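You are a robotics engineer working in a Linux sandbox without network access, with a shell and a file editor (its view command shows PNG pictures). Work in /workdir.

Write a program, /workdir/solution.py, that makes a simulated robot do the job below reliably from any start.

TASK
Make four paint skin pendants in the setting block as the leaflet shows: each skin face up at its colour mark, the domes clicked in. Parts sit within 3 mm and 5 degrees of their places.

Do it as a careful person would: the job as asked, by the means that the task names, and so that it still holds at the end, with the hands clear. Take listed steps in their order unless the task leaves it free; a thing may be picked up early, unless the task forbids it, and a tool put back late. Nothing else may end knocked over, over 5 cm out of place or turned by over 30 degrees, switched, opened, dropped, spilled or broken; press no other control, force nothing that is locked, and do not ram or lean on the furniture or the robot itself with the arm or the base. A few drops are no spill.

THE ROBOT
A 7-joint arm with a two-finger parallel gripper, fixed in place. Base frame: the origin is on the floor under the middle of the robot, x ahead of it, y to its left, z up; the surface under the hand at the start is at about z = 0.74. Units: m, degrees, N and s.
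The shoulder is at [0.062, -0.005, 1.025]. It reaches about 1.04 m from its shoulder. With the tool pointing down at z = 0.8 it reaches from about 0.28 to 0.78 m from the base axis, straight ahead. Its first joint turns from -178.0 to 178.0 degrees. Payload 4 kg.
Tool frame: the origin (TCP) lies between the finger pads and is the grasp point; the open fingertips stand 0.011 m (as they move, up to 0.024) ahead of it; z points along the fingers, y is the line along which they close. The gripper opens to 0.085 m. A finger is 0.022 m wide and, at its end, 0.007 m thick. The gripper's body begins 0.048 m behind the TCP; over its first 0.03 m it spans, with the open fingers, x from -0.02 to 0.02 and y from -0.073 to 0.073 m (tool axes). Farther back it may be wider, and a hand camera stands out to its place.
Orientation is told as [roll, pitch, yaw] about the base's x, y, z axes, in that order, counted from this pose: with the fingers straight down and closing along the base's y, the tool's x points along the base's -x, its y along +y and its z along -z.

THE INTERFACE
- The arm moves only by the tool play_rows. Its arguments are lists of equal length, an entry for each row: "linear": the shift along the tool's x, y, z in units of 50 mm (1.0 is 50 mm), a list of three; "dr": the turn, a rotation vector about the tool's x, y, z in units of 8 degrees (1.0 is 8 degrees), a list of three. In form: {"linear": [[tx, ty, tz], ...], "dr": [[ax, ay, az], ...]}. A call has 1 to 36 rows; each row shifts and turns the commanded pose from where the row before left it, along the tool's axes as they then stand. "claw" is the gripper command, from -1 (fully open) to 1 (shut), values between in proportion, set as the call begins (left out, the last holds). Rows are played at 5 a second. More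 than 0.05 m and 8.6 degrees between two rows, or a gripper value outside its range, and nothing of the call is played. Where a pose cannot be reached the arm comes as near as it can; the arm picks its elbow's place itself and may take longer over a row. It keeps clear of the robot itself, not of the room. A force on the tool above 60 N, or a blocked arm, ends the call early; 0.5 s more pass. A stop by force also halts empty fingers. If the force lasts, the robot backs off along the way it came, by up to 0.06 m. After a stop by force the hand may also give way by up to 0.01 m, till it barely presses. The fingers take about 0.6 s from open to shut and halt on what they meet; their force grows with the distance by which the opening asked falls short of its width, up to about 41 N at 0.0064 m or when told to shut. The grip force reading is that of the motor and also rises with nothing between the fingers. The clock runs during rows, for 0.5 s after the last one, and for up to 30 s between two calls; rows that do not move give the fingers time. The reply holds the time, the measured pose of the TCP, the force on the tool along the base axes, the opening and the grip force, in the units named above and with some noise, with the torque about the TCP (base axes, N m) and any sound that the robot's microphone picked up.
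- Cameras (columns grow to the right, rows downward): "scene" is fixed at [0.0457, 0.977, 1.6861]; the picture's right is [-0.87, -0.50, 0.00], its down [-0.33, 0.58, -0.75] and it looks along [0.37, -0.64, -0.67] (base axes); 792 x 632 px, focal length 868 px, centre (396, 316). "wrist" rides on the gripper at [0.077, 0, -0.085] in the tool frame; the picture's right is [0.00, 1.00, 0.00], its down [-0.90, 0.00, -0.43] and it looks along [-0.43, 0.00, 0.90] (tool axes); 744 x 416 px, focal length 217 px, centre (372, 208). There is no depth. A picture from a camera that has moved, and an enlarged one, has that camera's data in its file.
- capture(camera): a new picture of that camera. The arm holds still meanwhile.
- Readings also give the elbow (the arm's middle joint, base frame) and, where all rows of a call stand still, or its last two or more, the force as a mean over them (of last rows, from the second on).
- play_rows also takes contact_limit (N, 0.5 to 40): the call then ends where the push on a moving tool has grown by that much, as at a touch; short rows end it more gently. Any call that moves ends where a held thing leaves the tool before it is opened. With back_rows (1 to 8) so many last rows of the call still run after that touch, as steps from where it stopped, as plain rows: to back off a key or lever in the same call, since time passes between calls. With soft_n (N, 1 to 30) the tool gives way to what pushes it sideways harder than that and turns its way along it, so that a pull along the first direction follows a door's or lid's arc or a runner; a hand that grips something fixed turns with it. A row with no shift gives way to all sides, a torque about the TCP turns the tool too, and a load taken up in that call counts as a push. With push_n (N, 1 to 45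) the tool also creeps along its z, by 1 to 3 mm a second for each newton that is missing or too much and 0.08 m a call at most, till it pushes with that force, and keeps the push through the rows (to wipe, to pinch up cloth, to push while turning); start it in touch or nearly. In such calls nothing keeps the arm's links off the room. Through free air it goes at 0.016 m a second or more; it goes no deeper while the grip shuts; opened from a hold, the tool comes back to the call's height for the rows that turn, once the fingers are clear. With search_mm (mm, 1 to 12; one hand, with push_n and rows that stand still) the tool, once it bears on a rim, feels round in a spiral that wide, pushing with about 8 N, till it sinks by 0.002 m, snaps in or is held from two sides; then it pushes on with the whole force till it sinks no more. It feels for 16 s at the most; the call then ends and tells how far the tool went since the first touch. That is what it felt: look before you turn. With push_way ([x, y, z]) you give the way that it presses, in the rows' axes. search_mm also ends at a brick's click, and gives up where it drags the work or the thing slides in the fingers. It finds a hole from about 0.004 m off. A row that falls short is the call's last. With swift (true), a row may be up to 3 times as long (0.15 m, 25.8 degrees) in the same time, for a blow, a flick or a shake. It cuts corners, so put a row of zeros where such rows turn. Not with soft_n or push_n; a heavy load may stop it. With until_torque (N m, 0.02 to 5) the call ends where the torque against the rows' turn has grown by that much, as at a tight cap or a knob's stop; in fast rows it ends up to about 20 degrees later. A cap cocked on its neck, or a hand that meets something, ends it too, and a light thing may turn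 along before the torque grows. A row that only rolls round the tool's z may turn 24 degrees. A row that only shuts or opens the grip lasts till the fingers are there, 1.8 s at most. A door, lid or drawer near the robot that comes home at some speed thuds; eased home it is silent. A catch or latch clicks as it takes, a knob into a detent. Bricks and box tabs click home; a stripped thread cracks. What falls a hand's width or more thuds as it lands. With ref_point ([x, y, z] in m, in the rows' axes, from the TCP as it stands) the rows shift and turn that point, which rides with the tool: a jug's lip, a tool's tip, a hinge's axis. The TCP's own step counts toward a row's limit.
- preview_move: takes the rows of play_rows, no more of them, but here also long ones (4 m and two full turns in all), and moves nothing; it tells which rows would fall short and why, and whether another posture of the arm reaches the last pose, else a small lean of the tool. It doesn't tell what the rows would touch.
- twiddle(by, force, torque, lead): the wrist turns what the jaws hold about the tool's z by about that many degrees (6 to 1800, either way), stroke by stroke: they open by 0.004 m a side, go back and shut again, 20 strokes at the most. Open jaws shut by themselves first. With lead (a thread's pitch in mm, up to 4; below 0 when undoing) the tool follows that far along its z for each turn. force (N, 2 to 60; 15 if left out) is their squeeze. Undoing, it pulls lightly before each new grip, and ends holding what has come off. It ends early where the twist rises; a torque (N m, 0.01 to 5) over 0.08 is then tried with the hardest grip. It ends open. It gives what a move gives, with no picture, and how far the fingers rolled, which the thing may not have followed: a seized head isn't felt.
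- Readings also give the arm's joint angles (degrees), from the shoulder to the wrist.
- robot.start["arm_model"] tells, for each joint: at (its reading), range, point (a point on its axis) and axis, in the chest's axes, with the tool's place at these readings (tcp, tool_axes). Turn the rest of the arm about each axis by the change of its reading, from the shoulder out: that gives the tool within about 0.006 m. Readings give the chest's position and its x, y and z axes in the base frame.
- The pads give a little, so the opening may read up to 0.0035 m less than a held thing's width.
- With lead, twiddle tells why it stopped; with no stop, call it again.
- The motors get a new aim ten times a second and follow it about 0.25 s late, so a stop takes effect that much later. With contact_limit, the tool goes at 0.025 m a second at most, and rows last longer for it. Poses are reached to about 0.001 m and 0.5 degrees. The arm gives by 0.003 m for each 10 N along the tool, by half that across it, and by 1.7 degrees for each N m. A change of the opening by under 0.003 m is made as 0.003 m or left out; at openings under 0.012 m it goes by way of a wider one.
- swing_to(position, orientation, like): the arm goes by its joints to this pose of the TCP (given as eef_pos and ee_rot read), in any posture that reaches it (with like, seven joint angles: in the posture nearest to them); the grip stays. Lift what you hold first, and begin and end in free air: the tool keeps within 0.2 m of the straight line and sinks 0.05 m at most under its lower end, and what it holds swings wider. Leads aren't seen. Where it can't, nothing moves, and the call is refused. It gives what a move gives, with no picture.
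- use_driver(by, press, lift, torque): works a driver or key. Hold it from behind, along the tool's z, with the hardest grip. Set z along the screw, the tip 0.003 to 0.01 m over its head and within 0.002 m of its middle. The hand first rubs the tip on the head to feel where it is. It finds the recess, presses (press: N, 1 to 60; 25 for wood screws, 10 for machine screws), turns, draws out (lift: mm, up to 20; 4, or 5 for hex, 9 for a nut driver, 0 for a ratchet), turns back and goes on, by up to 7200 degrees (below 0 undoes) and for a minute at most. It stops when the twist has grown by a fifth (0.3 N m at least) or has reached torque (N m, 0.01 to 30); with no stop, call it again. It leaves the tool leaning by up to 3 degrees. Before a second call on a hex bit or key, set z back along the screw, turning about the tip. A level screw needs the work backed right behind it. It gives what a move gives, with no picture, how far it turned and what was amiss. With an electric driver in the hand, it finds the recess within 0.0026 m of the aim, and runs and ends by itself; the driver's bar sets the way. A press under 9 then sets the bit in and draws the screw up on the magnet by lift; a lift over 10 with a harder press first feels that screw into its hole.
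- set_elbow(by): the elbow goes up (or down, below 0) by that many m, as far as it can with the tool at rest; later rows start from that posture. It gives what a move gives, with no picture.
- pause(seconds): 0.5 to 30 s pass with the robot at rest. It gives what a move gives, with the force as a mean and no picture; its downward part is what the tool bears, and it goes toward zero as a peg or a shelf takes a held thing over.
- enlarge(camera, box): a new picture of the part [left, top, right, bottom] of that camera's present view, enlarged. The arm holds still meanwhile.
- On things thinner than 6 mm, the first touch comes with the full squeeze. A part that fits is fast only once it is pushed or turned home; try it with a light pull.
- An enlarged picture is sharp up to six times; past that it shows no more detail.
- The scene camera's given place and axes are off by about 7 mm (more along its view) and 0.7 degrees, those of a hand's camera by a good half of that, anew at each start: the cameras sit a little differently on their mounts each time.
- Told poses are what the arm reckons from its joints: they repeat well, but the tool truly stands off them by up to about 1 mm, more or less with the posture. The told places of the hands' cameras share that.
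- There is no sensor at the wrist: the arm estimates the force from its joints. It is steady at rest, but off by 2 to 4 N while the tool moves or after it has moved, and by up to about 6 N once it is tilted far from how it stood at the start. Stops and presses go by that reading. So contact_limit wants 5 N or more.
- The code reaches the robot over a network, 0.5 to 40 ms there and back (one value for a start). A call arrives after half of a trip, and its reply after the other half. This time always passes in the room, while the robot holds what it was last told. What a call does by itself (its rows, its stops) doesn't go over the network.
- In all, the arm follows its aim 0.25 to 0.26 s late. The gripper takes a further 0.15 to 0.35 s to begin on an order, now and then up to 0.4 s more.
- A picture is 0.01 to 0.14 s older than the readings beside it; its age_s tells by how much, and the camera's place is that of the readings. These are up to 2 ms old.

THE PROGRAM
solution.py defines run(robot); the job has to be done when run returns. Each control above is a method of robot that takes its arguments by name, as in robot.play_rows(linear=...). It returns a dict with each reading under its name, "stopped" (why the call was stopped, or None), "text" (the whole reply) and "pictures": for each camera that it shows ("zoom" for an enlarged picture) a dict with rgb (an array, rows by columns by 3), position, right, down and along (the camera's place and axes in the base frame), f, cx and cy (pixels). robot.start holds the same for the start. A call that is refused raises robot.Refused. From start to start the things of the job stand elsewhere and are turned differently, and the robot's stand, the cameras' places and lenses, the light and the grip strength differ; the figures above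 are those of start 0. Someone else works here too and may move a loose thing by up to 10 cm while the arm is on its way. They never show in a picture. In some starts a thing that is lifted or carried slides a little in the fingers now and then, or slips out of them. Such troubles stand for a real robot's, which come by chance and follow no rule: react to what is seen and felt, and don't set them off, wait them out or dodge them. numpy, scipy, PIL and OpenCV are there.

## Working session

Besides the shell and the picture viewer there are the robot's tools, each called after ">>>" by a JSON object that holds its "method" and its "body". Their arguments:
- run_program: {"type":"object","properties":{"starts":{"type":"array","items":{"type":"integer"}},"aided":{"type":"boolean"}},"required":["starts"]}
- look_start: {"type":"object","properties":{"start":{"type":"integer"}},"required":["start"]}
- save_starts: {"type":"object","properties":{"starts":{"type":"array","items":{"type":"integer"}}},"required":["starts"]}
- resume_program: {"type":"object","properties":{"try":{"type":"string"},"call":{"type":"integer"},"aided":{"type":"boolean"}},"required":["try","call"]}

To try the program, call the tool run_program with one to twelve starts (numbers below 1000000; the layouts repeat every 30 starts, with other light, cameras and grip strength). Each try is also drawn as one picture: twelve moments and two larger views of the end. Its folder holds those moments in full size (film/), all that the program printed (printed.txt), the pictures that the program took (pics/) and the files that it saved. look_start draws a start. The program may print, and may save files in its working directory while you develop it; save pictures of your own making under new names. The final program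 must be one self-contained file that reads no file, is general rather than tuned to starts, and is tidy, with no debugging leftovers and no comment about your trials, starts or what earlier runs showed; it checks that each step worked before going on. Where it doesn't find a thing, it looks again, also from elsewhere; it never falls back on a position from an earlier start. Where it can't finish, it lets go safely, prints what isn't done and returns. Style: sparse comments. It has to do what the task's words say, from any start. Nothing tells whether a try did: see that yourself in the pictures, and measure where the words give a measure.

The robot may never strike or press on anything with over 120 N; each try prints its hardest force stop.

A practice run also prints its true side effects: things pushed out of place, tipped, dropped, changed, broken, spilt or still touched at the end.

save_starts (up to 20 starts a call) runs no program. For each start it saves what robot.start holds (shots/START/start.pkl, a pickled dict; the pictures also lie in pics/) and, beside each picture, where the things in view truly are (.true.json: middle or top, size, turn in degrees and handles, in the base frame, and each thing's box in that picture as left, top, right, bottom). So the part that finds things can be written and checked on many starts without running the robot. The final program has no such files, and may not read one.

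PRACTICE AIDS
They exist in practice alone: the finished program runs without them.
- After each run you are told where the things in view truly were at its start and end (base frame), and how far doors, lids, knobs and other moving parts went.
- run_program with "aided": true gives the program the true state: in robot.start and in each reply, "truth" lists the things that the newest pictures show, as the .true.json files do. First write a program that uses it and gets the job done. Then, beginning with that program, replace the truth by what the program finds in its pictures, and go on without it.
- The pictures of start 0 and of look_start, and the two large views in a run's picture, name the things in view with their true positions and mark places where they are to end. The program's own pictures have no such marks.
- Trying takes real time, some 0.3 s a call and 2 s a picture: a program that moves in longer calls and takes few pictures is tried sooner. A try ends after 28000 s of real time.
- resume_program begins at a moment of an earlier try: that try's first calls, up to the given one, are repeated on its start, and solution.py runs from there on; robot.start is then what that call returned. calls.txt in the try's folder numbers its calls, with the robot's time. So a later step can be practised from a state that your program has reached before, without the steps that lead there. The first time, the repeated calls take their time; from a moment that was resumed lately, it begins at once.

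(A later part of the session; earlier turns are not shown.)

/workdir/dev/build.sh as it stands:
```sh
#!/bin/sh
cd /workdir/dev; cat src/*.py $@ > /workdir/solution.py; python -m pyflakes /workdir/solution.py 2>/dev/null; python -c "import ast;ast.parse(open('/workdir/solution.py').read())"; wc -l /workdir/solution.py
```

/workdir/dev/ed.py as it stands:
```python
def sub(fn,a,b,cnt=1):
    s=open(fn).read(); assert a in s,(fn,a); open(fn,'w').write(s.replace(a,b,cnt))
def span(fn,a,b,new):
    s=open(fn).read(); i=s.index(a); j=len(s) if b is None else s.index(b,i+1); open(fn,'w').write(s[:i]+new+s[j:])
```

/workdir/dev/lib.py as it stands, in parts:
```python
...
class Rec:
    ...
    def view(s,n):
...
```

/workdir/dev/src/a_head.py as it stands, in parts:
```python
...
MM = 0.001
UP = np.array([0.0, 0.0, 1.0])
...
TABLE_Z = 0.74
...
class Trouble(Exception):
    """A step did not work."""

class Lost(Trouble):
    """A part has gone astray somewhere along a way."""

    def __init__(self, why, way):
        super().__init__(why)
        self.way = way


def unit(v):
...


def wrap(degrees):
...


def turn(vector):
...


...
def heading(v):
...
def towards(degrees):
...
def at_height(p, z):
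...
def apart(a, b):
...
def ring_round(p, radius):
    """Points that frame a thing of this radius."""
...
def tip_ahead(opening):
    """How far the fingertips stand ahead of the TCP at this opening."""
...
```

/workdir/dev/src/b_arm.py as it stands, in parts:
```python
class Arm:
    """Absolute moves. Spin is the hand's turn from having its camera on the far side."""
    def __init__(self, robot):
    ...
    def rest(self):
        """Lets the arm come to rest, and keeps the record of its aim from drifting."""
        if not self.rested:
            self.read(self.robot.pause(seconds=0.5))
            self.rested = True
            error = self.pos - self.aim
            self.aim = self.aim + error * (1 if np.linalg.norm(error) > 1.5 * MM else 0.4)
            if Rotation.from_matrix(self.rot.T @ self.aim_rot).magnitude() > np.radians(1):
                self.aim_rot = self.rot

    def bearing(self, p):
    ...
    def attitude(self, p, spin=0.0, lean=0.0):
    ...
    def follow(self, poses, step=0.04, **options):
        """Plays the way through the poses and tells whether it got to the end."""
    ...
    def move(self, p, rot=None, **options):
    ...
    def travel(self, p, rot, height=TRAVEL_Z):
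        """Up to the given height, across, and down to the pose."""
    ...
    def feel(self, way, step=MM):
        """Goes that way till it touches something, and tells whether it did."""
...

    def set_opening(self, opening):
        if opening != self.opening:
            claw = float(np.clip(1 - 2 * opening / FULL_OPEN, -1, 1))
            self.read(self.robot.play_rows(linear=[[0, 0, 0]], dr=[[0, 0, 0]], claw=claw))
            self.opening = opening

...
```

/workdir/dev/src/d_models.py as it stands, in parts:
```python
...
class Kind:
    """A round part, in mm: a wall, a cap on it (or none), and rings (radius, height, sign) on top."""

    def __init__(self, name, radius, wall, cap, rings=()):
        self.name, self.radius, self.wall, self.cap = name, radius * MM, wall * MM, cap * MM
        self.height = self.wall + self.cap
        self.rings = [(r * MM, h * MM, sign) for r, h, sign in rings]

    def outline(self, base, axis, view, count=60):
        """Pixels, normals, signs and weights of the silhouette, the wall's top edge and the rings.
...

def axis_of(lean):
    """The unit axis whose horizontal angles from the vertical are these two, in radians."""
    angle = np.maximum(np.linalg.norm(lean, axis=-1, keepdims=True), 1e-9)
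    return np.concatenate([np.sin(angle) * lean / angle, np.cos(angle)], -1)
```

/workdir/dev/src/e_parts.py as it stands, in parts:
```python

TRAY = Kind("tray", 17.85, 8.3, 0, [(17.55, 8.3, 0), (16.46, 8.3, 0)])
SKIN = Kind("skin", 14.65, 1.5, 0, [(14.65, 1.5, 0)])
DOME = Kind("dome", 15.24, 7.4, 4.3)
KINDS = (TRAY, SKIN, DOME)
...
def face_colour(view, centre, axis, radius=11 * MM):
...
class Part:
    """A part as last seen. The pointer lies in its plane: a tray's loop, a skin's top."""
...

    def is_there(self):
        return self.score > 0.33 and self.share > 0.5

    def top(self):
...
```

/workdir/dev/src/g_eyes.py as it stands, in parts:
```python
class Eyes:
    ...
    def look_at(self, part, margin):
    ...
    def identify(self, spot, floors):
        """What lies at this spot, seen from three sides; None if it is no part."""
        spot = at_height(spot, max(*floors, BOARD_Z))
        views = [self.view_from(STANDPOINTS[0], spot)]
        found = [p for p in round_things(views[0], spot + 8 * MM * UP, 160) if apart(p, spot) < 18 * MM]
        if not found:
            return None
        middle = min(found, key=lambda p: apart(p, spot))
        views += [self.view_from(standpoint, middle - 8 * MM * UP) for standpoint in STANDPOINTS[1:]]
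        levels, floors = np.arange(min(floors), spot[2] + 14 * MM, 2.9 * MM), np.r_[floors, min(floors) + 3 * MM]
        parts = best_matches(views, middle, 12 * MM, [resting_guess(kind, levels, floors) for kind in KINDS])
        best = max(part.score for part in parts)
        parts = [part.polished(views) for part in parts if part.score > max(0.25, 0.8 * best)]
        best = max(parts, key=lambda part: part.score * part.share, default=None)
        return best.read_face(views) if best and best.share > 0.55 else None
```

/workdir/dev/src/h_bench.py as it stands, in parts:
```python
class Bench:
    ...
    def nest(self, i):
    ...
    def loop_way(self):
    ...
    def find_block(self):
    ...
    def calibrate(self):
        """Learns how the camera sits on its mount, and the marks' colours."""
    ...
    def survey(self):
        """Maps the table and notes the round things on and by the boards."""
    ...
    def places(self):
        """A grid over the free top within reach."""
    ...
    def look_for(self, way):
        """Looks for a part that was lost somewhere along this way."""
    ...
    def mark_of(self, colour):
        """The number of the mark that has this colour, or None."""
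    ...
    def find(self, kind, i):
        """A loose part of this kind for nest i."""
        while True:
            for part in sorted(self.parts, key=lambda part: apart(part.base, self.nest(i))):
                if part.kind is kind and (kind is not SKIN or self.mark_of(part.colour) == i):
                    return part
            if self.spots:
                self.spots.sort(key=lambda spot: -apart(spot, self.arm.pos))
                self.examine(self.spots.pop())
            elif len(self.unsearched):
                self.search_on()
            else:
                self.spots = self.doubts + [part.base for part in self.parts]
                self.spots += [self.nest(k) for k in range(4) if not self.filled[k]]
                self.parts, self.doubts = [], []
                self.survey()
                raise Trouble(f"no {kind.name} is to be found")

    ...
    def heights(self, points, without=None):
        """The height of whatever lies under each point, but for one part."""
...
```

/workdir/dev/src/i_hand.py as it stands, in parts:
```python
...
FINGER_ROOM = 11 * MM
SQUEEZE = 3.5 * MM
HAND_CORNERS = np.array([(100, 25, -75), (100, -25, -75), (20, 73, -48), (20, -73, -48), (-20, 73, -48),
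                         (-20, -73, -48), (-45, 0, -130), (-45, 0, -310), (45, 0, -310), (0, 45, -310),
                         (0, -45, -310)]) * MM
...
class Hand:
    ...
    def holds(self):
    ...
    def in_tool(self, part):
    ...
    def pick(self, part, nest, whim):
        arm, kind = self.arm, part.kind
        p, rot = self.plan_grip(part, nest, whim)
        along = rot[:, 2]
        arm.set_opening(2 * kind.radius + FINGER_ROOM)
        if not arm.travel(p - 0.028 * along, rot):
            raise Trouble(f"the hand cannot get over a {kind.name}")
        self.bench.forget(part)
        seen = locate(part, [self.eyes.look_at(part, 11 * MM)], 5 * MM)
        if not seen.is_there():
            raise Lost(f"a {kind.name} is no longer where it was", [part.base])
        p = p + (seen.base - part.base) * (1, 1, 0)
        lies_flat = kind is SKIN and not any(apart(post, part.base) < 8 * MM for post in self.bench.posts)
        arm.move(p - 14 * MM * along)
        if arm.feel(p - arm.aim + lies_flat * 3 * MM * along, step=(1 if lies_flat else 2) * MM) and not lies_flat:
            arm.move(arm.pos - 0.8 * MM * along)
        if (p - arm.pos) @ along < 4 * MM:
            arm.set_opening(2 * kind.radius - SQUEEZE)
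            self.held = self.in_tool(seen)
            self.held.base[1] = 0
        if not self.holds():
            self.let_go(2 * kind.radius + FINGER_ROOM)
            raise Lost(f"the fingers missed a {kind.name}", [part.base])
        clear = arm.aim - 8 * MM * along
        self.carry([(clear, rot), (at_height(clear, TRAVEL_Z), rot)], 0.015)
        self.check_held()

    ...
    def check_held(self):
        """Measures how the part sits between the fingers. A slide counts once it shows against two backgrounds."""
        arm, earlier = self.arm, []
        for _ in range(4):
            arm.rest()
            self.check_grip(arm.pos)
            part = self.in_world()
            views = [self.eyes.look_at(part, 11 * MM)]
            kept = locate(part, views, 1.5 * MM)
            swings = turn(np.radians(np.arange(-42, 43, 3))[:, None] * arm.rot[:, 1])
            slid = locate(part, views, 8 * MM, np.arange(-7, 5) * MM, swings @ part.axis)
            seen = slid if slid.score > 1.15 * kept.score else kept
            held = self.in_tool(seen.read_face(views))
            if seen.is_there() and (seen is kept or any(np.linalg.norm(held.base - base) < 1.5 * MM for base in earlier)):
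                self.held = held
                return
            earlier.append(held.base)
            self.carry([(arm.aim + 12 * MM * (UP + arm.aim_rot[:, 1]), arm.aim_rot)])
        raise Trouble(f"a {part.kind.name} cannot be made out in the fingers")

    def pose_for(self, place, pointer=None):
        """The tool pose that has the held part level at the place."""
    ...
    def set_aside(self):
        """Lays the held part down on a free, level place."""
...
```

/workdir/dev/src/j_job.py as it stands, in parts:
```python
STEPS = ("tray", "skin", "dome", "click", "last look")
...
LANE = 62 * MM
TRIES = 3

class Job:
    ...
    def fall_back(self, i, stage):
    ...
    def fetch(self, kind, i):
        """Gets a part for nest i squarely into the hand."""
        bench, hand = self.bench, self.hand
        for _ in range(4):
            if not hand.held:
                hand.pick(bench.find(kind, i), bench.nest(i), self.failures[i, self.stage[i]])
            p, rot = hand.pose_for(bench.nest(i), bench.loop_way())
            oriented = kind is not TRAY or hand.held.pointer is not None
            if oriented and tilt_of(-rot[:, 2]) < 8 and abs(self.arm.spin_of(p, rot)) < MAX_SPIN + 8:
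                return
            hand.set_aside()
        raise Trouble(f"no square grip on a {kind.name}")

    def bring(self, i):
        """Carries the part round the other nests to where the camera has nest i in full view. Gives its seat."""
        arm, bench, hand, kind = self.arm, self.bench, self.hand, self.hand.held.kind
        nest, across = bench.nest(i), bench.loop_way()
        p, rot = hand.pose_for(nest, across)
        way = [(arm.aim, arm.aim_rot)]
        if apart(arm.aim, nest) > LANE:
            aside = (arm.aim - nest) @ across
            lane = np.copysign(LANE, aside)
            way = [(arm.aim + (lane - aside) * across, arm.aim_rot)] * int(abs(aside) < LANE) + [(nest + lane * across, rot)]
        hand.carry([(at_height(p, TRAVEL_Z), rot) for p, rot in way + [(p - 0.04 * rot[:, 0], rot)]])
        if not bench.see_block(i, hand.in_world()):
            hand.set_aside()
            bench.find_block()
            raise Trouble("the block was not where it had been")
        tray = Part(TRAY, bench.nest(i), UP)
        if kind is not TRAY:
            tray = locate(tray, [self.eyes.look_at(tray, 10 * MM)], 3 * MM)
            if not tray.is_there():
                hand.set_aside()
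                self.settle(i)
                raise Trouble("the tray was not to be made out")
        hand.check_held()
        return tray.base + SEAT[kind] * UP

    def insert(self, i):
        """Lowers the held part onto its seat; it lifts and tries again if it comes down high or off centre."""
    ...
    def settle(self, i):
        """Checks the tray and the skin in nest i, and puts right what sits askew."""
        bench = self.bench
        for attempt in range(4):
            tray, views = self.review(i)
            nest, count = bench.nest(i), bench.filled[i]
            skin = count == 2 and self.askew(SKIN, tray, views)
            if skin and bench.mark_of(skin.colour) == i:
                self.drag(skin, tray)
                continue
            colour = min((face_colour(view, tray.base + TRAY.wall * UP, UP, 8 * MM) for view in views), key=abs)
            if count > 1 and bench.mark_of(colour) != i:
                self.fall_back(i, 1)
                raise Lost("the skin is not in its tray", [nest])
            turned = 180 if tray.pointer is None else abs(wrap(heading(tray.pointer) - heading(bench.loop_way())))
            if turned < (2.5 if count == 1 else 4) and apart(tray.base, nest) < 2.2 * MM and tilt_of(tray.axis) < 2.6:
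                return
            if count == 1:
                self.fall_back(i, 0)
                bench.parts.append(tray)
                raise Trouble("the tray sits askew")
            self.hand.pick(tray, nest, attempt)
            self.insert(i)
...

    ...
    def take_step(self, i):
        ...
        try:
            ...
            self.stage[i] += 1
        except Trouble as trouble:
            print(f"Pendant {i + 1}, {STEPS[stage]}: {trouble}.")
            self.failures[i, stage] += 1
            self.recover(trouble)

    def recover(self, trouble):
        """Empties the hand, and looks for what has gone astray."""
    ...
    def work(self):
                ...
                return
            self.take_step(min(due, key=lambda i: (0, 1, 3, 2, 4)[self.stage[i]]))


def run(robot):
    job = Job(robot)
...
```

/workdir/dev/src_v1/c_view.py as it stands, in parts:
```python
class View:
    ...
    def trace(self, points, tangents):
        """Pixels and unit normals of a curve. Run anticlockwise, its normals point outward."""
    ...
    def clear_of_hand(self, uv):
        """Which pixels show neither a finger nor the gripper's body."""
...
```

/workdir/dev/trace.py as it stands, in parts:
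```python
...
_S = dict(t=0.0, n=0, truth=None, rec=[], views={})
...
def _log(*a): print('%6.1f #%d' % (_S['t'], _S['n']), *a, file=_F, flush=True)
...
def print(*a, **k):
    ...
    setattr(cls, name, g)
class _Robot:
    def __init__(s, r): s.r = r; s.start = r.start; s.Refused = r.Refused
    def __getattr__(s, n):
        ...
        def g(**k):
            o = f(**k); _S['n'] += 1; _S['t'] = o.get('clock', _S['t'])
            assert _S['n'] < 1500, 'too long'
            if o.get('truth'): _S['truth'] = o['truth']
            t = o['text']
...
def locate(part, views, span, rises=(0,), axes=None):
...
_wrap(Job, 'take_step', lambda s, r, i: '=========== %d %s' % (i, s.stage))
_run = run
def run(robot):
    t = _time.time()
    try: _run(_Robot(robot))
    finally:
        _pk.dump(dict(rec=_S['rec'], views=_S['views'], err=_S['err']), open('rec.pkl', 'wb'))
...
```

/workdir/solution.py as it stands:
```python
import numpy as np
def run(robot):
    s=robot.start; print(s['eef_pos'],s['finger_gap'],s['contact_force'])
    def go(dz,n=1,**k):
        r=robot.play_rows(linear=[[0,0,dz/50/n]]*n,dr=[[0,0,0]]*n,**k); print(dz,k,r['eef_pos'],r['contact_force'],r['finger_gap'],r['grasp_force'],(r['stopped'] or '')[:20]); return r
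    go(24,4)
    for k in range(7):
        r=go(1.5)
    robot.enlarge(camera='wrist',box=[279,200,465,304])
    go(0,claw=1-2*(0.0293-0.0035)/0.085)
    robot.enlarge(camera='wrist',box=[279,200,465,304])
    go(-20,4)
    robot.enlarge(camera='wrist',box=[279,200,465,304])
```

```bash
cd /workdir/dev; cat > e1.py <<'E'
from ed import *
sub('src/b_arm.py','''            error = self.pos - self.aim
            self.aim = self.aim + error * (1 if np.linalg.norm(error) > 1.5 * MM else 0.4)
            if Rotation.from_matrix(self.rot.T @ self.aim_rot).magnitude() > np.radians(1):
                self.aim_rot = self.rot
''','''            error, twist = self.pos - self.aim, Rotation.from_matrix(self.rot @ self.aim_rot.T).as_rotvec()
            self.aim = self.aim + error * (1 if np.linalg.norm(error) > 1.5 * MM else 0.4)
            self.aim_rot = turn(twist * (1 if np.linalg.norm(twist) > np.radians(1) else 0.2)) @ self.aim_rot
''')
sub('src/d_models.py','''    """A round part, in mm: a wall, a cap on it (or none), and rings (radius, height, sign) on top."""''',
'''    """A round part, in mm: a wall, and on it either a cap or flat rings of the given radii."""''')
sub('src/d_models.py','''    def __init__(self, name, radius, wall, cap, rings=()):''','''    def __init__(self, name, radius, wall, cap=0.0, rings=()):''')
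span('src/d_models.py','''        self.rings = [(r * MM''','''def axis_of''','''        self.rings = np.multiply(rings, MM)

    def outline(self, base, axis, view, count=60):
        """Pixels, normals, signs and weights of the rings, or of the silhouette and the wall's top edge.
        Base and axis may hold many poses."""
        base, axis = base[..., None, :], axis[..., None, :]
        angles = (np.arange(count)[:, None] + 0.5) * 2 * np.pi / count
        first = unit(np.cross(view.axes[:, 0], axis))
        radial = np.cos(angles) * first + np.sin(angles) * np.cross(axis, first)
        sight = view.eye - base - self.wall / 2 * axis - self.radius * radial
        near, above = (radial * sight).sum(-1, keepdims=True), (axis * sight).sum(-1, keepdims=True)
        if self.cap:
            bulge = unit(np.concatenate([self.radius * np.abs(above), -self.cap * near * np.sign(above)], -1))
            shoulder = self.radius * bulge[..., :1] * radial + (self.wall + self.cap * bulge[..., 1:]) * axis
            curves = [np.where(near * above < 0, shoulder, self.radius * radial), self.radius * radial + self.wall * axis]
            weights = [np.ones_like(near), 1.0 * (near > 0.1 * np.abs(above))]
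        else:
            curves = [radius * radial + self.wall * axis for radius in self.rings]
            weights = [1.0 * (above > 0)] * len(curves)
        tangents = np.concatenate([np.cross(axis, radial)] * len(curves), -2)
        uv, normal = view.trace(base + np.concatenate(curves, -2), tangents)
        return uv, normal, np.zeros(uv.shape[-2]), np.concatenate(weights, -2)[..., 0] * view.clear_of_hand(uv)


''')
sub('src/e_parts.py','''TRAY = Kind("tray", 17.85, 8.3, 0, [(17.55, 8.3, 0), (16.46, 8.3, 0)])
SKIN = Kind("skin", 14.65, 1.5, 0, [(14.65, 1.5, 0)])
DOME = Kind("dome", 15.24, 7.4, 4.3)''','''TRAY = Kind("tray", 17.85, 8.3, rings=(17.55, 16.46))
SKIN = Kind("skin", 14.65, 1.5, rings=(14.65,))
DOME = Kind("dome", 15.24, 7.4, cap=4.3)''')
sub('src/e_parts.py','''    def is_there(self):''','''    def merit(self):
        return self.score * self.share

    def is_there(self):''')
sub('src/g_eyes.py','key=lambda part: part.score * part.share, default','key=Part.merit, default')
sub('src/i_hand.py','''np.arange(-7, 5) * MM, swings @ part.axis)
            seen = slid if slid.score > 1.15 * kept.score else kept''','''np.arange(-4, 2) * MM, swings @ part.axis)
            seen = slid if slid.merit() > 1.2 * kept.merit() else kept''')
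sub('src/j_job.py','''            colour = min((face_colour(view, tray.base + TRAY.wall * UP, UP, 8 * MM) for view in views), key=abs)
            if count > 1 and bench.mark_of(colour) != i:''','''            colours = sorted((face_colour(view, tray.base + TRAY.wall * UP, UP, 8 * MM) for view in views), key=abs)
            if count == 2 and bench.mark_of(colours[1]) != i:''')
sub('trace.py','''            assert _S['n'] < 1500, 'too long'
''','''            if _S['n'] > _LIMIT: raise _Stop()
''')
sub('trace.py','''class _Robot:''','''_LIMIT = 1800
class _Stop(BaseException): pass
class _Robot:''')
sub('trace.py','''    finally:''','''    except _Stop: print('CALL LIMIT')
    finally:''')
E
python e1.py; cat > x1.py <<'E'


def _exp(self):
    b, h, arm = self.bench, self.hand, self.arm
    b.find_block(); b.calibrate(); b.survey()
    h.pick(b.find(SKIN, 1), b.nest(1), 0)
    fp = b.free_place
    b.free_place = lambda kind: fp(DOME)
    global FLAT_PRESS
    for k, d in enumerate((0, 0.6, 1.2, 2, 3, -0.5, 0, 0.6, 1.2, 2, 3, -0.5, 1.2, 0.6, 0)):
        if k == 7:
            b.free_place = lambda kind: fp(DOME) * (1, 1, 0) + TABLE_Z * UP
            b.boards_ = b.boards
            def tp(kind):
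                p = b.places(); r = np.linalg.norm(p[:, :2], axis=1)
                ok = (b.heights(p[:, None] + ring_round(np.zeros(3), 50 * MM)).max(1) < TABLE_Z + MM) & (r > .48) & (r < .66)
                p = p[ok]; return at_height(p[np.linalg.norm(p - arm.pos, axis=1).argmin()], TABLE_Z)
            b.free_place = tp
        if h.held: h.set_aside()
        FLAT_PRESS = d * MM
        try:
            h.pick(b.find(SKIN, 1), b.nest(1), 3)
            print(d, 'ok', h.held.base * 1e3, np.degrees(h.held.axis[:2]), h.held.score)
        except Trouble as t:
            print(d, t); self.recover(t)
Job.work = _exp
_so = Arm.set_opening
def _so2(s, o):
    a = (s.pos, s.force); _so(s, o)
    if o < 27 * MM: _log('close', a[0] * 1e3, a[1], '->', s.pos * 1e3, s.force, s.gap)
Arm.set_opening = _so2
E
python - <<'E'
import sys; sys.path.insert(0,'/workdir/dev')
from ed import *
sub('/workdir/dev/src/i_hand.py','SQUEEZE = 3.5 * MM\n','SQUEEZE = 3.5 * MM\nFLAT_PRESS = 1.2 * MM\n')
sub('/workdir/dev/src/i_hand.py','lies_flat * 3 * MM * along','lies_flat * FLAT_PRESS * along')
sub('/workdir/dev/src/i_hand.py','''            self.held.base[1] = 0
''','''            self.held.base[1] = 0
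            self.held.base[2] = min(self.held.base[2], tip_ahead(arm.gap)) if lies_flat else self.held.base[2]
''')
E
./build.sh trace.py x1.py
```

```text
1531 /workdir/solution.py
```

>>> {"method": "run_program", "body": {"starts": [0], "aided": true}}

```text
start 0: the program ran to its end; ended at 245 s after 205 calls; force stops 0; side effects: none; picture: runs/017_start0/film.png
truly, at the start (base frame, m): setting block middle [0.618, 0.243, 0.753], turned -179.0 degrees; pendant tray middle [0.531, 0.358, 0.752], turned -64.0 degrees; pink paint skin disc middle [0.626, 0.014, 0.76], turned -87.0 degrees; pendant tray middle [0.672, 0.351, 0.754], turned 156.0 degrees; blue paint skin disc middle [0.564, -0.051, 0.76], turned -87.0 degrees; pendant tray middle [0.658, 0.441, 0.754], turned -149.0 degrees; orange paint skin disc middle [0.629, -0.048, 0.76], turned -87.0 degrees; pendant tray middle [0.614, 0.533, 0.751], turned -108.0 degrees; green paint skin disc middle [0.561, 0.011, 0.76], turned -87.0 degrees; clear dome middle [0.567, -0.114, 0.755], turned -87.0 degrees; clear dome middle [0.593, -0.209, 0.753], turned 169.0 degrees; clear dome middle [0.632, -0.111, 0.755], turned -87.0 degrees; clear dome middle [0.682, -0.127, 0.753], turned 104.0 degrees; paint skin board middle [0.6, -0.078, 0.749], turned -87.0 degrees
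truly, at the end (base frame, m): setting block middle [0.618, 0.243, 0.753], turned -179.0 degrees; pendant tray middle [0.531, 0.358, 0.752], turned -64.0 degrees; pink paint skin disc middle [0.626, 0.014, 0.76], turned -87.0 degrees; pendant tray middle [0.672, 0.351, 0.754], turned 156.0 degrees; blue paint skin disc middle [0.471, -0.066, 0.741], turned 81.0 degrees; pendant tray middle [0.658, 0.441, 0.754], turned -149.0 degrees; orange paint skin disc middle [0.629, -0.048, 0.76], turned -87.0 degrees; pendant tray middle [0.614, 0.533, 0.751], turned -108.0 degrees; green paint skin disc middle [0.561, 0.011, 0.76], turned -87.0 degrees; clear dome middle [0.567, -0.114, 0.755], turned -87.0 degrees; clear dome middle [0.593, -0.209, 0.753], turned 169.0 degrees; clear dome middle [0.632, -0.111, 0.755], turned -87.0 degrees; clear dome middle [0.682, -0.127, 0.753], turned 104.0 degrees; paint skin board middle [0.6, -0.078, 0.749], turned -87.0 degrees; pendant leaflet middle [0.877, 0.133, 0.873], turned -91.0 degrees
158 0 the fingers missed a skin
183 0.6 ok [ 0.3 -0.1 23.6] [-0.3 -0. ] 0.575274
216 1.2 the fingers missed a skin
241 2 ok [ 0.   0.  23.5] [-0.4  0.1] 0.6058724
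243 a skin slipped from the fingers
244 Not done: pendant 1 lacks tray, skin, dome, click, last look
244 Not done: pendant 2 lacks tray, skin, dome, click, last look
244 Not done: pendant 3 lacks tray, skin, dome, click, last look
244 Not done: pendant 4 lacks tray, skin, dome, click, last look
244 end, 205 calls, real 88 s
```

```bash
cd /workdir/dev; sed -n '/plan_grip/,$p' ../runs/017_start0/trace.txt | cut -c1-200; tail -32 ../runs/017_start0/calls.txt
```

```text
 108.4 #98 plan_grip skin lean 0 slant 0 spin -2 h -2.0
 113.9 #102   pick skin [563.2 -51.9 758.3] tilt 0.0 sc 0.55 sh 0.97 hue -149 0.47 d [0.2 0.  0. ] dt 0.0
 118.8 #105 close [562.7 -51.7 780.4] [0.1 1.5 0.2] -> [562.8 -51.7 780.7] [0.1 1.4 0.1] 0.0288
 121.2 #108   check_held skin [563.1 -51.7 803.6] tilt 0.4 sc 0.56 sh 0.91 hue -149 0.47 d [-0.3  0.2  0. ] dt 0.4
 121.2 #108   check_held skin [564.1 -51.8 804. ] tilt 4.7 sc 0.66 sh 1.00 hue -149 0.47 d [0.8 0.  0.4] dt 4.7
 123.9 #111   check_held skin [561.  -63.8 815.4] tilt 0.4 sc 0.55 sh 0.86 hue -149 0.47 d [-0.2  0.2  0.2] dt 0.4
 123.9 #111   check_held skin [561.9 -63.9 815.5] tilt 4.7 sc 0.66 sh 1.00 hue -149 0.47 d [0.7 0.  0.3] dt 4.6
 123.9 #111 check_held base [ 1.2 -0.1 22.1] axis [4.5 0.9] gap 28.8 
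 123.9 #111 free_place [477.6 -68.4 740. ]
 130.5 #113    ! stopped in row 12:  [477.6 -65.5 764.6] [-0.8, 1.5, 2.1] 0.0288
 130.5 #113 let_go at [477.4 -68.4 742.7] spin -80 lean 4.5
 143.4 #125 identify [477.6 -68.4] -> skin [476.6 -68.  739.3] tilt 0.9 sc 0.44 sh 0.97 hue -147 0.48
 143.4 #125 plan_grip skin lean 0 slant 0 spin 69 h 0.1
 149.4 #129   pick skin [477.  -68.1 740. ] tilt 0.1 sc 0.50 sh 0.95 hue -147 0.48 d [ 0.4 -0.  -0. ] dt 0.1
 154.8 #132 close [477.1 -68.2 763.7] [1.  1.1 1.5] -> [477.5 -68.2 765.6] [0.  0.7 5.6] 0.0252
 154.8 #132 let_go at [477.5 -68.3 741.8] spin 69 lean 0.1
 157.9 #134 >>> 0 the fingers missed a skin
 170.2 #147 identify [476.1 -67.9] -> skin [476.4 -67.8 739.2] tilt 0.7 sc 0.44 sh 1.00 hue -147 0.48
 170.2 #147 look_for 2 parts 10 spots
 170.2 #147 plan_grip skin lean 0 slant 0 spin -21 h 0.1
 175.0 #151   pick skin [476.9 -67.9 739.9] tilt 0.1 sc 0.60 sh 0.98 hue -147 0.48 d [ 0.5 -0.1 -0.1] dt 0.1
 180.4 #154 close [476.4 -67.7 762.7] [0.8 0.4 1.1] -> [476.9 -67.7 763.6] [-0.5 -0.7  3.6] 0.0292
 183.0 #157   check_held skin [477.2 -68.  800.6] tilt 0.2 sc 0.58 sh 0.98 hue -147 0.48 d [ 0.2  0.  -0.1] dt 0.2
 183.0 #157   check_held skin [476.5 -67.8 799.4] tilt 1.5 sc 0.61 sh 0.85 hue -147 0.48 d [-0.4  0.2 -1.2] dt 1.6
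 183.0 #157 check_held base [ 0.3 -0.1 23.6] axis [-0.3 -0. ] gap 29.2 
 183.0 #157 >>> 0.6 ok [ 0.3 -0.1 23.6] [-0.3 -0. ] 0.575274
 183.0 #157 free_place [477.6 -68.4 740. ]
 189.5 #159    ! stopped in row 16:  [477.7 -68.4 763.8] [-0.3, 0.9, 2.2] 0.0292
 189.5 #159 let_go at [477.8 -68.5 740.2] spin -80 lean 0.5
 202.3 #171 identify [477.6 -68.4] -> skin [476.8 -68.5 739.4] tilt 0.9 sc 0.43 sh 0.98 hue -147 0.48
 202.3 #171 plan_grip skin lean 0 slant 0 spin 24 h 0.1
 207.1 #175   pick skin [477.3 -68.5 740. ] tilt 0.1 sc 0.53 sh 0.87 hue -147 0.48 d [ 0.5 -0.1 -0. ] dt 0.1
 213.0 #178 close [477.3 -68.4 763.6] [-0.3  1.2  0.5] -> [477.7 -67.7 765.5] [-0.1  2.7  5.1] 0.0265
 213.0 #178 let_go at [477.1 -67.9 741.7] spin 24 lean 0.2
 216.4 #180 >>> 1.2 the fingers missed a skin
 227.7 #193 identify [475.6 -68.9] -> skin [477.  -68.8 739.3] tilt 1.0 sc 0.43 sh 0.96 hue -147 0.48
 227.7 #193 look_for 2 parts 10 spots
 227.7 #193 plan_grip skin lean 0 slant 0 spin -29 h 0.1
 232.4 #197   pick skin [477.6 -68.8 739.9] tilt 0.1 sc 0.59 sh 0.98 hue -147 0.48 d [ 0.7 -0.1 -0.1] dt 0.1
 238.3 #200 close [477.8 -68.7 762.2] [-1.  -0.1  0.9] -> [478.1 -69.1 763.4] [-1.7  1.6  4. ] 0.0288
 240.8 #203   check_held skin [477.9 -68.8 801.7] tilt 0.3 sc 0.61 sh 0.86 hue -147 0.48 d [ 0.4 -0.4 -0. ] dt 0.3
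 240.8 #203   check_held skin [477.7 -68.6 801.4] tilt 0.5 sc 0.63 sh 0.98 hue -147 0.48 d [ 0.2 -0.2 -0.4] dt 0.5
 240.8 #203 check_held base [ 0.   0.  23.5] axis [-0.4  0.1] gap 28.8 
 240.8 #203 >>> 2 ok [ 0.   0.  23.5] [-0.4  0.1] 0.6058724
 240.8 #203 free_place [477.6 -68.4 740. ]
 243.4 #204    ! stopped in row 10: the held thing left the tool; the commanded pose is now the measured one  [477.8 -69.2 782.6] [-0.2, -0.1, 1.1] 0.0231
 243.4 #204 >>> a skin slipped from the fingers
 244.5 #205 >>> Not done: pendant 1 lacks tray, skin, dome, click, last look
 244.5 #205 >>> Not done: pendant 2 lacks tray, skin, dome, click, last look
 244.5 #205 >>> Not done: pendant 3 lacks tray, skin, dome, click, last look
 244.5 #205 >>> Not done: pendant 4 lacks tray, skin, dome, click, last look
 244.5 #205 >>> end, 205 calls, real 88 s
174 207.1 s pause
175 207.2 s enlarge
176 207.9 s play_rows
177 211.7 s play_rows
178 213.0 s play_rows
179 214.5 s play_rows
180 216.4 s play_rows
181 217.9 s play_rows
182 219.4 s play_rows
183 220.4 s pause
184 220.4 s enlarge
185 222.1 s play_rows
186 223.1 s pause
187 223.1 s enlarge
188 224.3 s play_rows
189 225.3 s pause
190 225.3 s enlarge
191 226.7 s play_rows
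192 227.7 s pause
193 227.7 s enlarge
194 229.7 s play_rows
195 231.4 s play_rows
196 232.4 s pause
197 232.5 s enlarge
198 233.2 s play_rows
199 237.2 s play_rows
200 238.3 s play_rows
201 239.8 s play_rows
202 240.8 s pause
203 240.8 s enlarge
204 243.4 s play_rows
205 244.5 s play_rows
```

```bash
cd /workdir/dev; cat > x2.py <<'E'


def _exp(self):
    b, h, arm, eyes = self.bench, self.hand, self.arm, self.eyes
    b.find_block(); b.calibrate(); b.survey()
    h.pick(b.find(SKIN, 1), b.nest(1), 0)
    b.posts = []
    h.set_aside()
    home = b.find(SKIN, 1).base
    part = b.find(SKIN, 1)
    import itertools
    k = 0
    for rep in range(2):
      for room, press, squeeze in itertools.product((5, 11), (3, 8), (1.3, 3.5, 7)):
        k += 1
        arm.set_opening(29.3 * MM + room * MM)
        rot = arm.attitude(part.base, (k * 47) % 120 - 60)
        p = part.base + tip_ahead(29.3 * MM) * UP
        arm.travel(p + 28 * MM * UP, rot)
        part = locate(part, [eyes.look_at(part, 25 * MM)], 20 * MM)
        if not part.is_there():
            b.parts = []; b.look_for([home]); part = b.find(SKIN, 1); continue
        p = part.base + tip_ahead(29.3 * MM) * UP
        arm.move(p + 4 * MM * UP); arm.rest(); arm.move(p + 3 * MM * UP); arm.rest()
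        f0 = arm.force[2]
        for n in range(20):
            arm.move(arm.aim - 0.8 * MM * UP)
            if arm.force[2] - f0 > press: break
        z0, f1 = arm.pos[2], arm.force[2]
        arm.set_opening(29.3 * MM - squeeze * MM)
        msg = 'room %d press %d sq %.1f: n %d z %.1f f %.1f/%.1f -> z %.1f f %.1f gap %.1f' % (room, press, squeeze, n, z0 * 1e3, f0, f1, arm.pos[2] * 1e3, arm.force[2], arm.gap * 1e3)
        g = arm.gap
        res = []
        if arm.pos[2] < part.base[2] + 24.6 * MM:
            for j, (dz, spin) in enumerate(((15, 0), (40, 70), (15, -50), (40, 60), (15, 0))):
                q = at_height(home, home[2] + (23.5 + dz) * MM) + (0.04 * towards(90.0 * j) if dz > 20 else 0)
                ok = arm.follow([(q, rot if j == 0 else arm.attitude(q, spin))], 0.03)
                res.append('%.1f' % (arm.gap * 1e3))
                if not ok: res.append('LOST'); break
            else:
                arm.move(at_height(home, home[2] + 24.5 * MM), step=0.005)
                part.base = home
        else: res.append('MISS')
        print(msg, ' '.join(res))
        arm.set_opening(40 * MM)
        arm.move(arm.aim + 28 * MM * UP)
Job.work = _exp
E
./build.sh trace.py x2.py
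```

```text
1547 /workdir/solution.py
```

>>> {"method": "run_program", "body": {"starts": [0]}}

```text
start 0: the program ran to its end; ended at 756 s after 676 calls; force stops 0; side effects: none; picture: runs/018_start0/film.png
truly, at the start (base frame, m): setting block middle [0.618, 0.243, 0.753], turned -179.0 degrees; pendant tray middle [0.531, 0.358, 0.752], turned -64.0 degrees; pink paint skin disc middle [0.626, 0.014, 0.76], turned -87.0 degrees; pendant tray middle [0.672, 0.351, 0.754], turned 156.0 degrees; blue paint skin disc middle [0.564, -0.051, 0.76], turned -87.0 degrees; pendant tray middle [0.658, 0.441, 0.754], turned -149.0 degrees; orange paint skin disc middle [0.629, -0.048, 0.76], turned -87.0 degrees; pendant tray middle [0.614, 0.533, 0.751], turned -108.0 degrees; green paint skin disc middle [0.561, 0.011, 0.76], turned -87.0 degrees; clear dome middle [0.567, -0.114, 0.755], turned -87.0 degrees; clear dome middle [0.593, -0.209, 0.753], turned 169.0 degrees; clear dome middle [0.632, -0.111, 0.755], turned -87.0 degrees; clear dome middle [0.682, -0.127, 0.753], turned 104.0 degrees; paint skin board middle [0.6, -0.078, 0.749], turned -87.0 degrees
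truly, at the end (base frame, m): setting block middle [0.618, 0.243, 0.753], turned -179.0 degrees; pendant tray middle [0.531, 0.358, 0.752], turned -64.0 degrees; pink paint skin disc middle [0.626, 0.014, 0.76], turned -87.0 degrees; pendant tray middle [0.672, 0.351, 0.754], turned 156.0 degrees; blue paint skin disc middle [0.474, -0.043, 0.741], turned 88.0 degrees; pendant tray middle [0.658, 0.441, 0.754], turned -149.0 degrees; orange paint skin disc middle [0.629, -0.048, 0.76], turned -87.0 degrees; pendant tray middle [0.614, 0.533, 0.751], turned -108.0 degrees; green paint skin disc middle [0.561, 0.011, 0.76], turned -87.0 degrees; clear dome middle [0.567, -0.114, 0.755], turned -87.0 degrees; clear dome middle [0.593, -0.209, 0.753], turned 169.0 degrees; clear dome middle [0.632, -0.111, 0.755], turned -87.0 degrees; clear dome middle [0.682, -0.127, 0.753], turned 104.0 degrees; paint skin board middle [0.6, -0.078, 0.749], turned -87.0 degrees; pendant leaflet middle [0.877, 0.133, 0.873], turned -91.0 degrees
170 room 5 press 3 sq 1.3: n 6 z 762.8 f 0.6/5.9 -> z 763.4 f 6.4 gap 28.3 27.9 27.9 27.9 27.9 27.9
197 room 5 press 3 sq 3.5: n 4 z 762.9 f 0.7/3.8 -> z 763.4 f 4.5 gap 28.8 28.8 28.8 28.8 28.8 28.8
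229 room 5 press 3 sq 7.0: n 6 z 762.8 f 1.5/6.5 -> z 763.5 f 9.7 gap 29.2 29.2 29.2 29.2 29.2 29.2
261 room 5 press 8 sq 1.3: n 10 z 762.7 f 2.2/11.9 -> z 764.4 f 3.8 gap 29.2 28.3 28.3 28.3 28.3 28.3
280 room 5 press 8 sq 3.5: n 9 z 762.8 f 0.4/9.5 -> z 764.8 f 16.6 gap 25.6 MISS
313 room 5 press 8 sq 7.0: n 7 z 762.9 f 0.3/8.8 -> z 763.5 f 8.1 gap 29.2 29.2 29.2 29.2 29.2 29.2
342 room 11 press 3 sq 1.3: n 7 z 762.2 f 2.2/6.2 -> z 763.4 f 7.6 gap 28.8 28.8 28.8 28.8 28.8 28.8
373 room 11 press 3 sq 3.5: n 7 z 762.1 f 1.8/7.4 -> z 763.4 f 7.9 gap 28.8 28.8 28.8 28.8 28.8 28.8
402 room 11 press 3 sq 7.0: n 6 z 762.2 f 0.9/4.9 -> z 763.5 f 8.6 gap 28.8 28.8 28.8 28.8 28.8 28.8
422 room 11 press 8 sq 1.3: n 9 z 762.1 f 1.9/10.6 -> z 763.4 f 10.3 gap 28.8 28.8 LOST
446 room 11 press 8 sq 3.5: n 10 z 762.0 f 1.6/10.6 -> z 763.4 f 14.0 gap 29.2 29.2 29.2 22.9 LOST
479 room 5 press 3 sq 1.3: n 6 z 762.9 f 2.3/5.5 -> z 763.1 f 12.3 gap 31.9 28.3 LOST
497 room 5 press 3 sq 3.5: n 6 z 762.9 f 1.8/6.6 -> z 763.8 f 7.1 gap 25.6 25.6 LOST
545 room 5 press 8 sq 1.3: n 8 z 762.8 f 0.5/9.8 -> z 763.4 f 10.1 gap 28.3 27.9 27.9 27.9 27.9 27.9
576 room 5 press 8 sq 3.5: n 8 z 762.9 f 1.2/10.2 -> z 763.4 f 11.2 gap 28.8 28.8 28.8 28.8 28.8 28.8
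594 room 5 press 8 sq 7.0: n 9 z 762.8 f 1.5/10.4 -> z 765.6 f 15.5 gap 21.2 MISS
627 room 11 press 3 sq 1.3: n 7 z 762.0 f 1.0/6.5 -> z 763.3 f 0.9 gap 28.3 28.3 28.3 28.3 28.3 28.3
656 room 11 press 3 sq 3.5: n 6 z 762.1 f 1.1/6.2 -> z 763.5 f 8.4 gap 28.8 28.8 28.8 28.8 28.8 28.8
684 room 11 press 3 sq 7.0: n 7 z 762.3 f 1.8/4.9 -> z 763.6 f 9.5 gap 29.2 29.2 29.2 29.2 29.2 19.1 LOST
733 room 11 press 8 sq 3.5: n 9 z 761.8 f 1.3/10.4 -> z 763.5 f 12.0 gap 28.8 28.8 28.8 28.8 28.8 28.8
753 room 11 press 8 sq 7.0: n 9 z 762.2 f 2.1/10.7 -> z 763.3 f 12.4 gap 28.8 28.8 20.8 LOST
756 Not done: pendant 1 lacks tray, skin, dome, click, last look
756 Not done: pendant 2 lacks tray, skin, dome, click, last look
756 Not done: pendant 3 lacks tray, skin, dome, click, last look
756 Not done: pendant 4 lacks tray, skin, dome, click, last look
756 end, 676 calls, real 244 s
```

```bash
cd /workdir/dev; ls ../runs/018_start0; cat > e2.py <<'E'
from ed import *
sub('src/b_arm.py','''    def set_opening(''','''    def land(self):
        """Goes down in small steps till the fingertips rest lightly on something."""
        unloaded = self.force[2]
        for _ in range(9):
            self.move(self.aim - 0.8 * MM * UP)
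            if self.force[2] > unloaded + 3:
                return

    def set_opening(''')
sub('src/i_hand.py','FLAT_PRESS = 1.2 * MM\n','')
span('src/i_hand.py','        lies_flat = kind is SKIN','        if not self.holds():\n            self.let_go','''        lies_flat = kind is SKIN and not any(apart(post, part.base) < 8 * MM for post in self.bench.posts)
        arm.move(p - 14 * MM * along)
        if arm.feel(p - arm.aim - lies_flat * 2 * MM * along, 2 * MM):
            arm.move(arm.pos - 0.8 * MM * along)
        elif lies_flat:
            arm.land()
        if (p - arm.pos) @ along < 4 * MM:
            arm.set_opening(2 * kind.radius - SQUEEZE)
            self.held = self.in_tool(seen)
            self.held.base[1] = 0
''')
sub('src/j_job.py','''            p, rot = hand.pose_for(bench.nest(i), bench.loop_way())
            oriented = kind is not TRAY or hand.held.pointer is not None
            if oriented and tilt_of''','''            p, rot = hand.pose_for(bench.nest(i), bench.loop_way())
            known = {TRAY: hand.held.pointer is not None, SKIN: bench.mark_of(hand.held.colour) == i, DOME: True}[kind]
            if known and tilt_of''')
sub('src/j_job.py','''            turned = 180 if tray.pointer is None else abs(wrap(heading(tray.pointer) - heading(bench.loop_way())))
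''','''            if tray.pointer is None and count > 1:
                raise Trouble("the tray's loop is not to be made out")
            turned = 180 if tray.pointer is None else abs(wrap(heading(tray.pointer) - heading(bench.loop_way())))
''')
sub('src/j_job.py','''        if not tray.is_there():
            self.fall_back(i, 0)
            raise Lost''','''        if not tray.is_there():
            if bench.filled[i] == 3:
                raise Trouble("the pendant is not to be made out")
            self.fall_back(i, 0)
            raise Lost''')
sub('src/j_job.py','TRIES = 3','TRIES = 10')
sub('src/j_job.py','''        except Trouble as trouble:
            print(f"Pendant {i + 1}, {STEPS[stage]}: {trouble}.")
            self.failures[i, stage] += 1
''','''        except (Trouble, self.arm.robot.Refused) as trouble:
            print(f"Pendant {i + 1}, {STEPS[stage]}: {trouble}.")
            self.failures[i, stage] += 4 if isinstance(trouble, Missing) else 1
''')
sub('src/h_bench.py','raise Trouble(f"no {kind.name} is to be found")','raise Missing(f"no {kind.name} is to be found")')
sub('src/a_head.py','''class Lost(Trouble):''','''class Missing(Trouble):
    """A search of the whole table has not turned up a part."""


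class Lost(Trouble):''')
span('src/j_job.py','def run(robot):',None,'''    def finish(self):
        """Lets go of what is still held, lifts the hand clear and tells what is not done."""
        try:
            if self.hand.held:
                self.hand.set_aside()
            self.arm.move(at_height(self.arm.aim, TABLE_Z + 0.15))
        finally:
            for i, stage in enumerate(self.stage):
                if stage < len(STEPS):
                    print(f"Not done: pendant {i + 1} lacks", ", ".join(STEPS[stage:]))


def run(robot):
    job = Job(robot)
    for phase in (job.work, job.finish):
        try:
            phase()
        except Exception as error:
            print(f"Stopped: {error}")
''')
sub('src/j_job.py','''(0, 1, 3, 2, 4)[self.stage[i]]))


''','''(0, 1, 3, 2, 4)[self.stage[i]]))

''')
sub('trace.py','''_run = run
''','''_work = Job.work
def _w(s):
    try: _work(s)
    except Exception: _log(_tb.format_exc()); raise
Job.work = _w
_run = run
''')
sub('trace.py','_LIMIT = 1800','_LIMIT = 2200')
E
python e2.py; ./build.sh trace.py
```

```text
calls.txt
film
film.png
map.png
pics
printed.txt
rec.pkl
solution.py
trace.txt
1529 /workdir/solution.py
```

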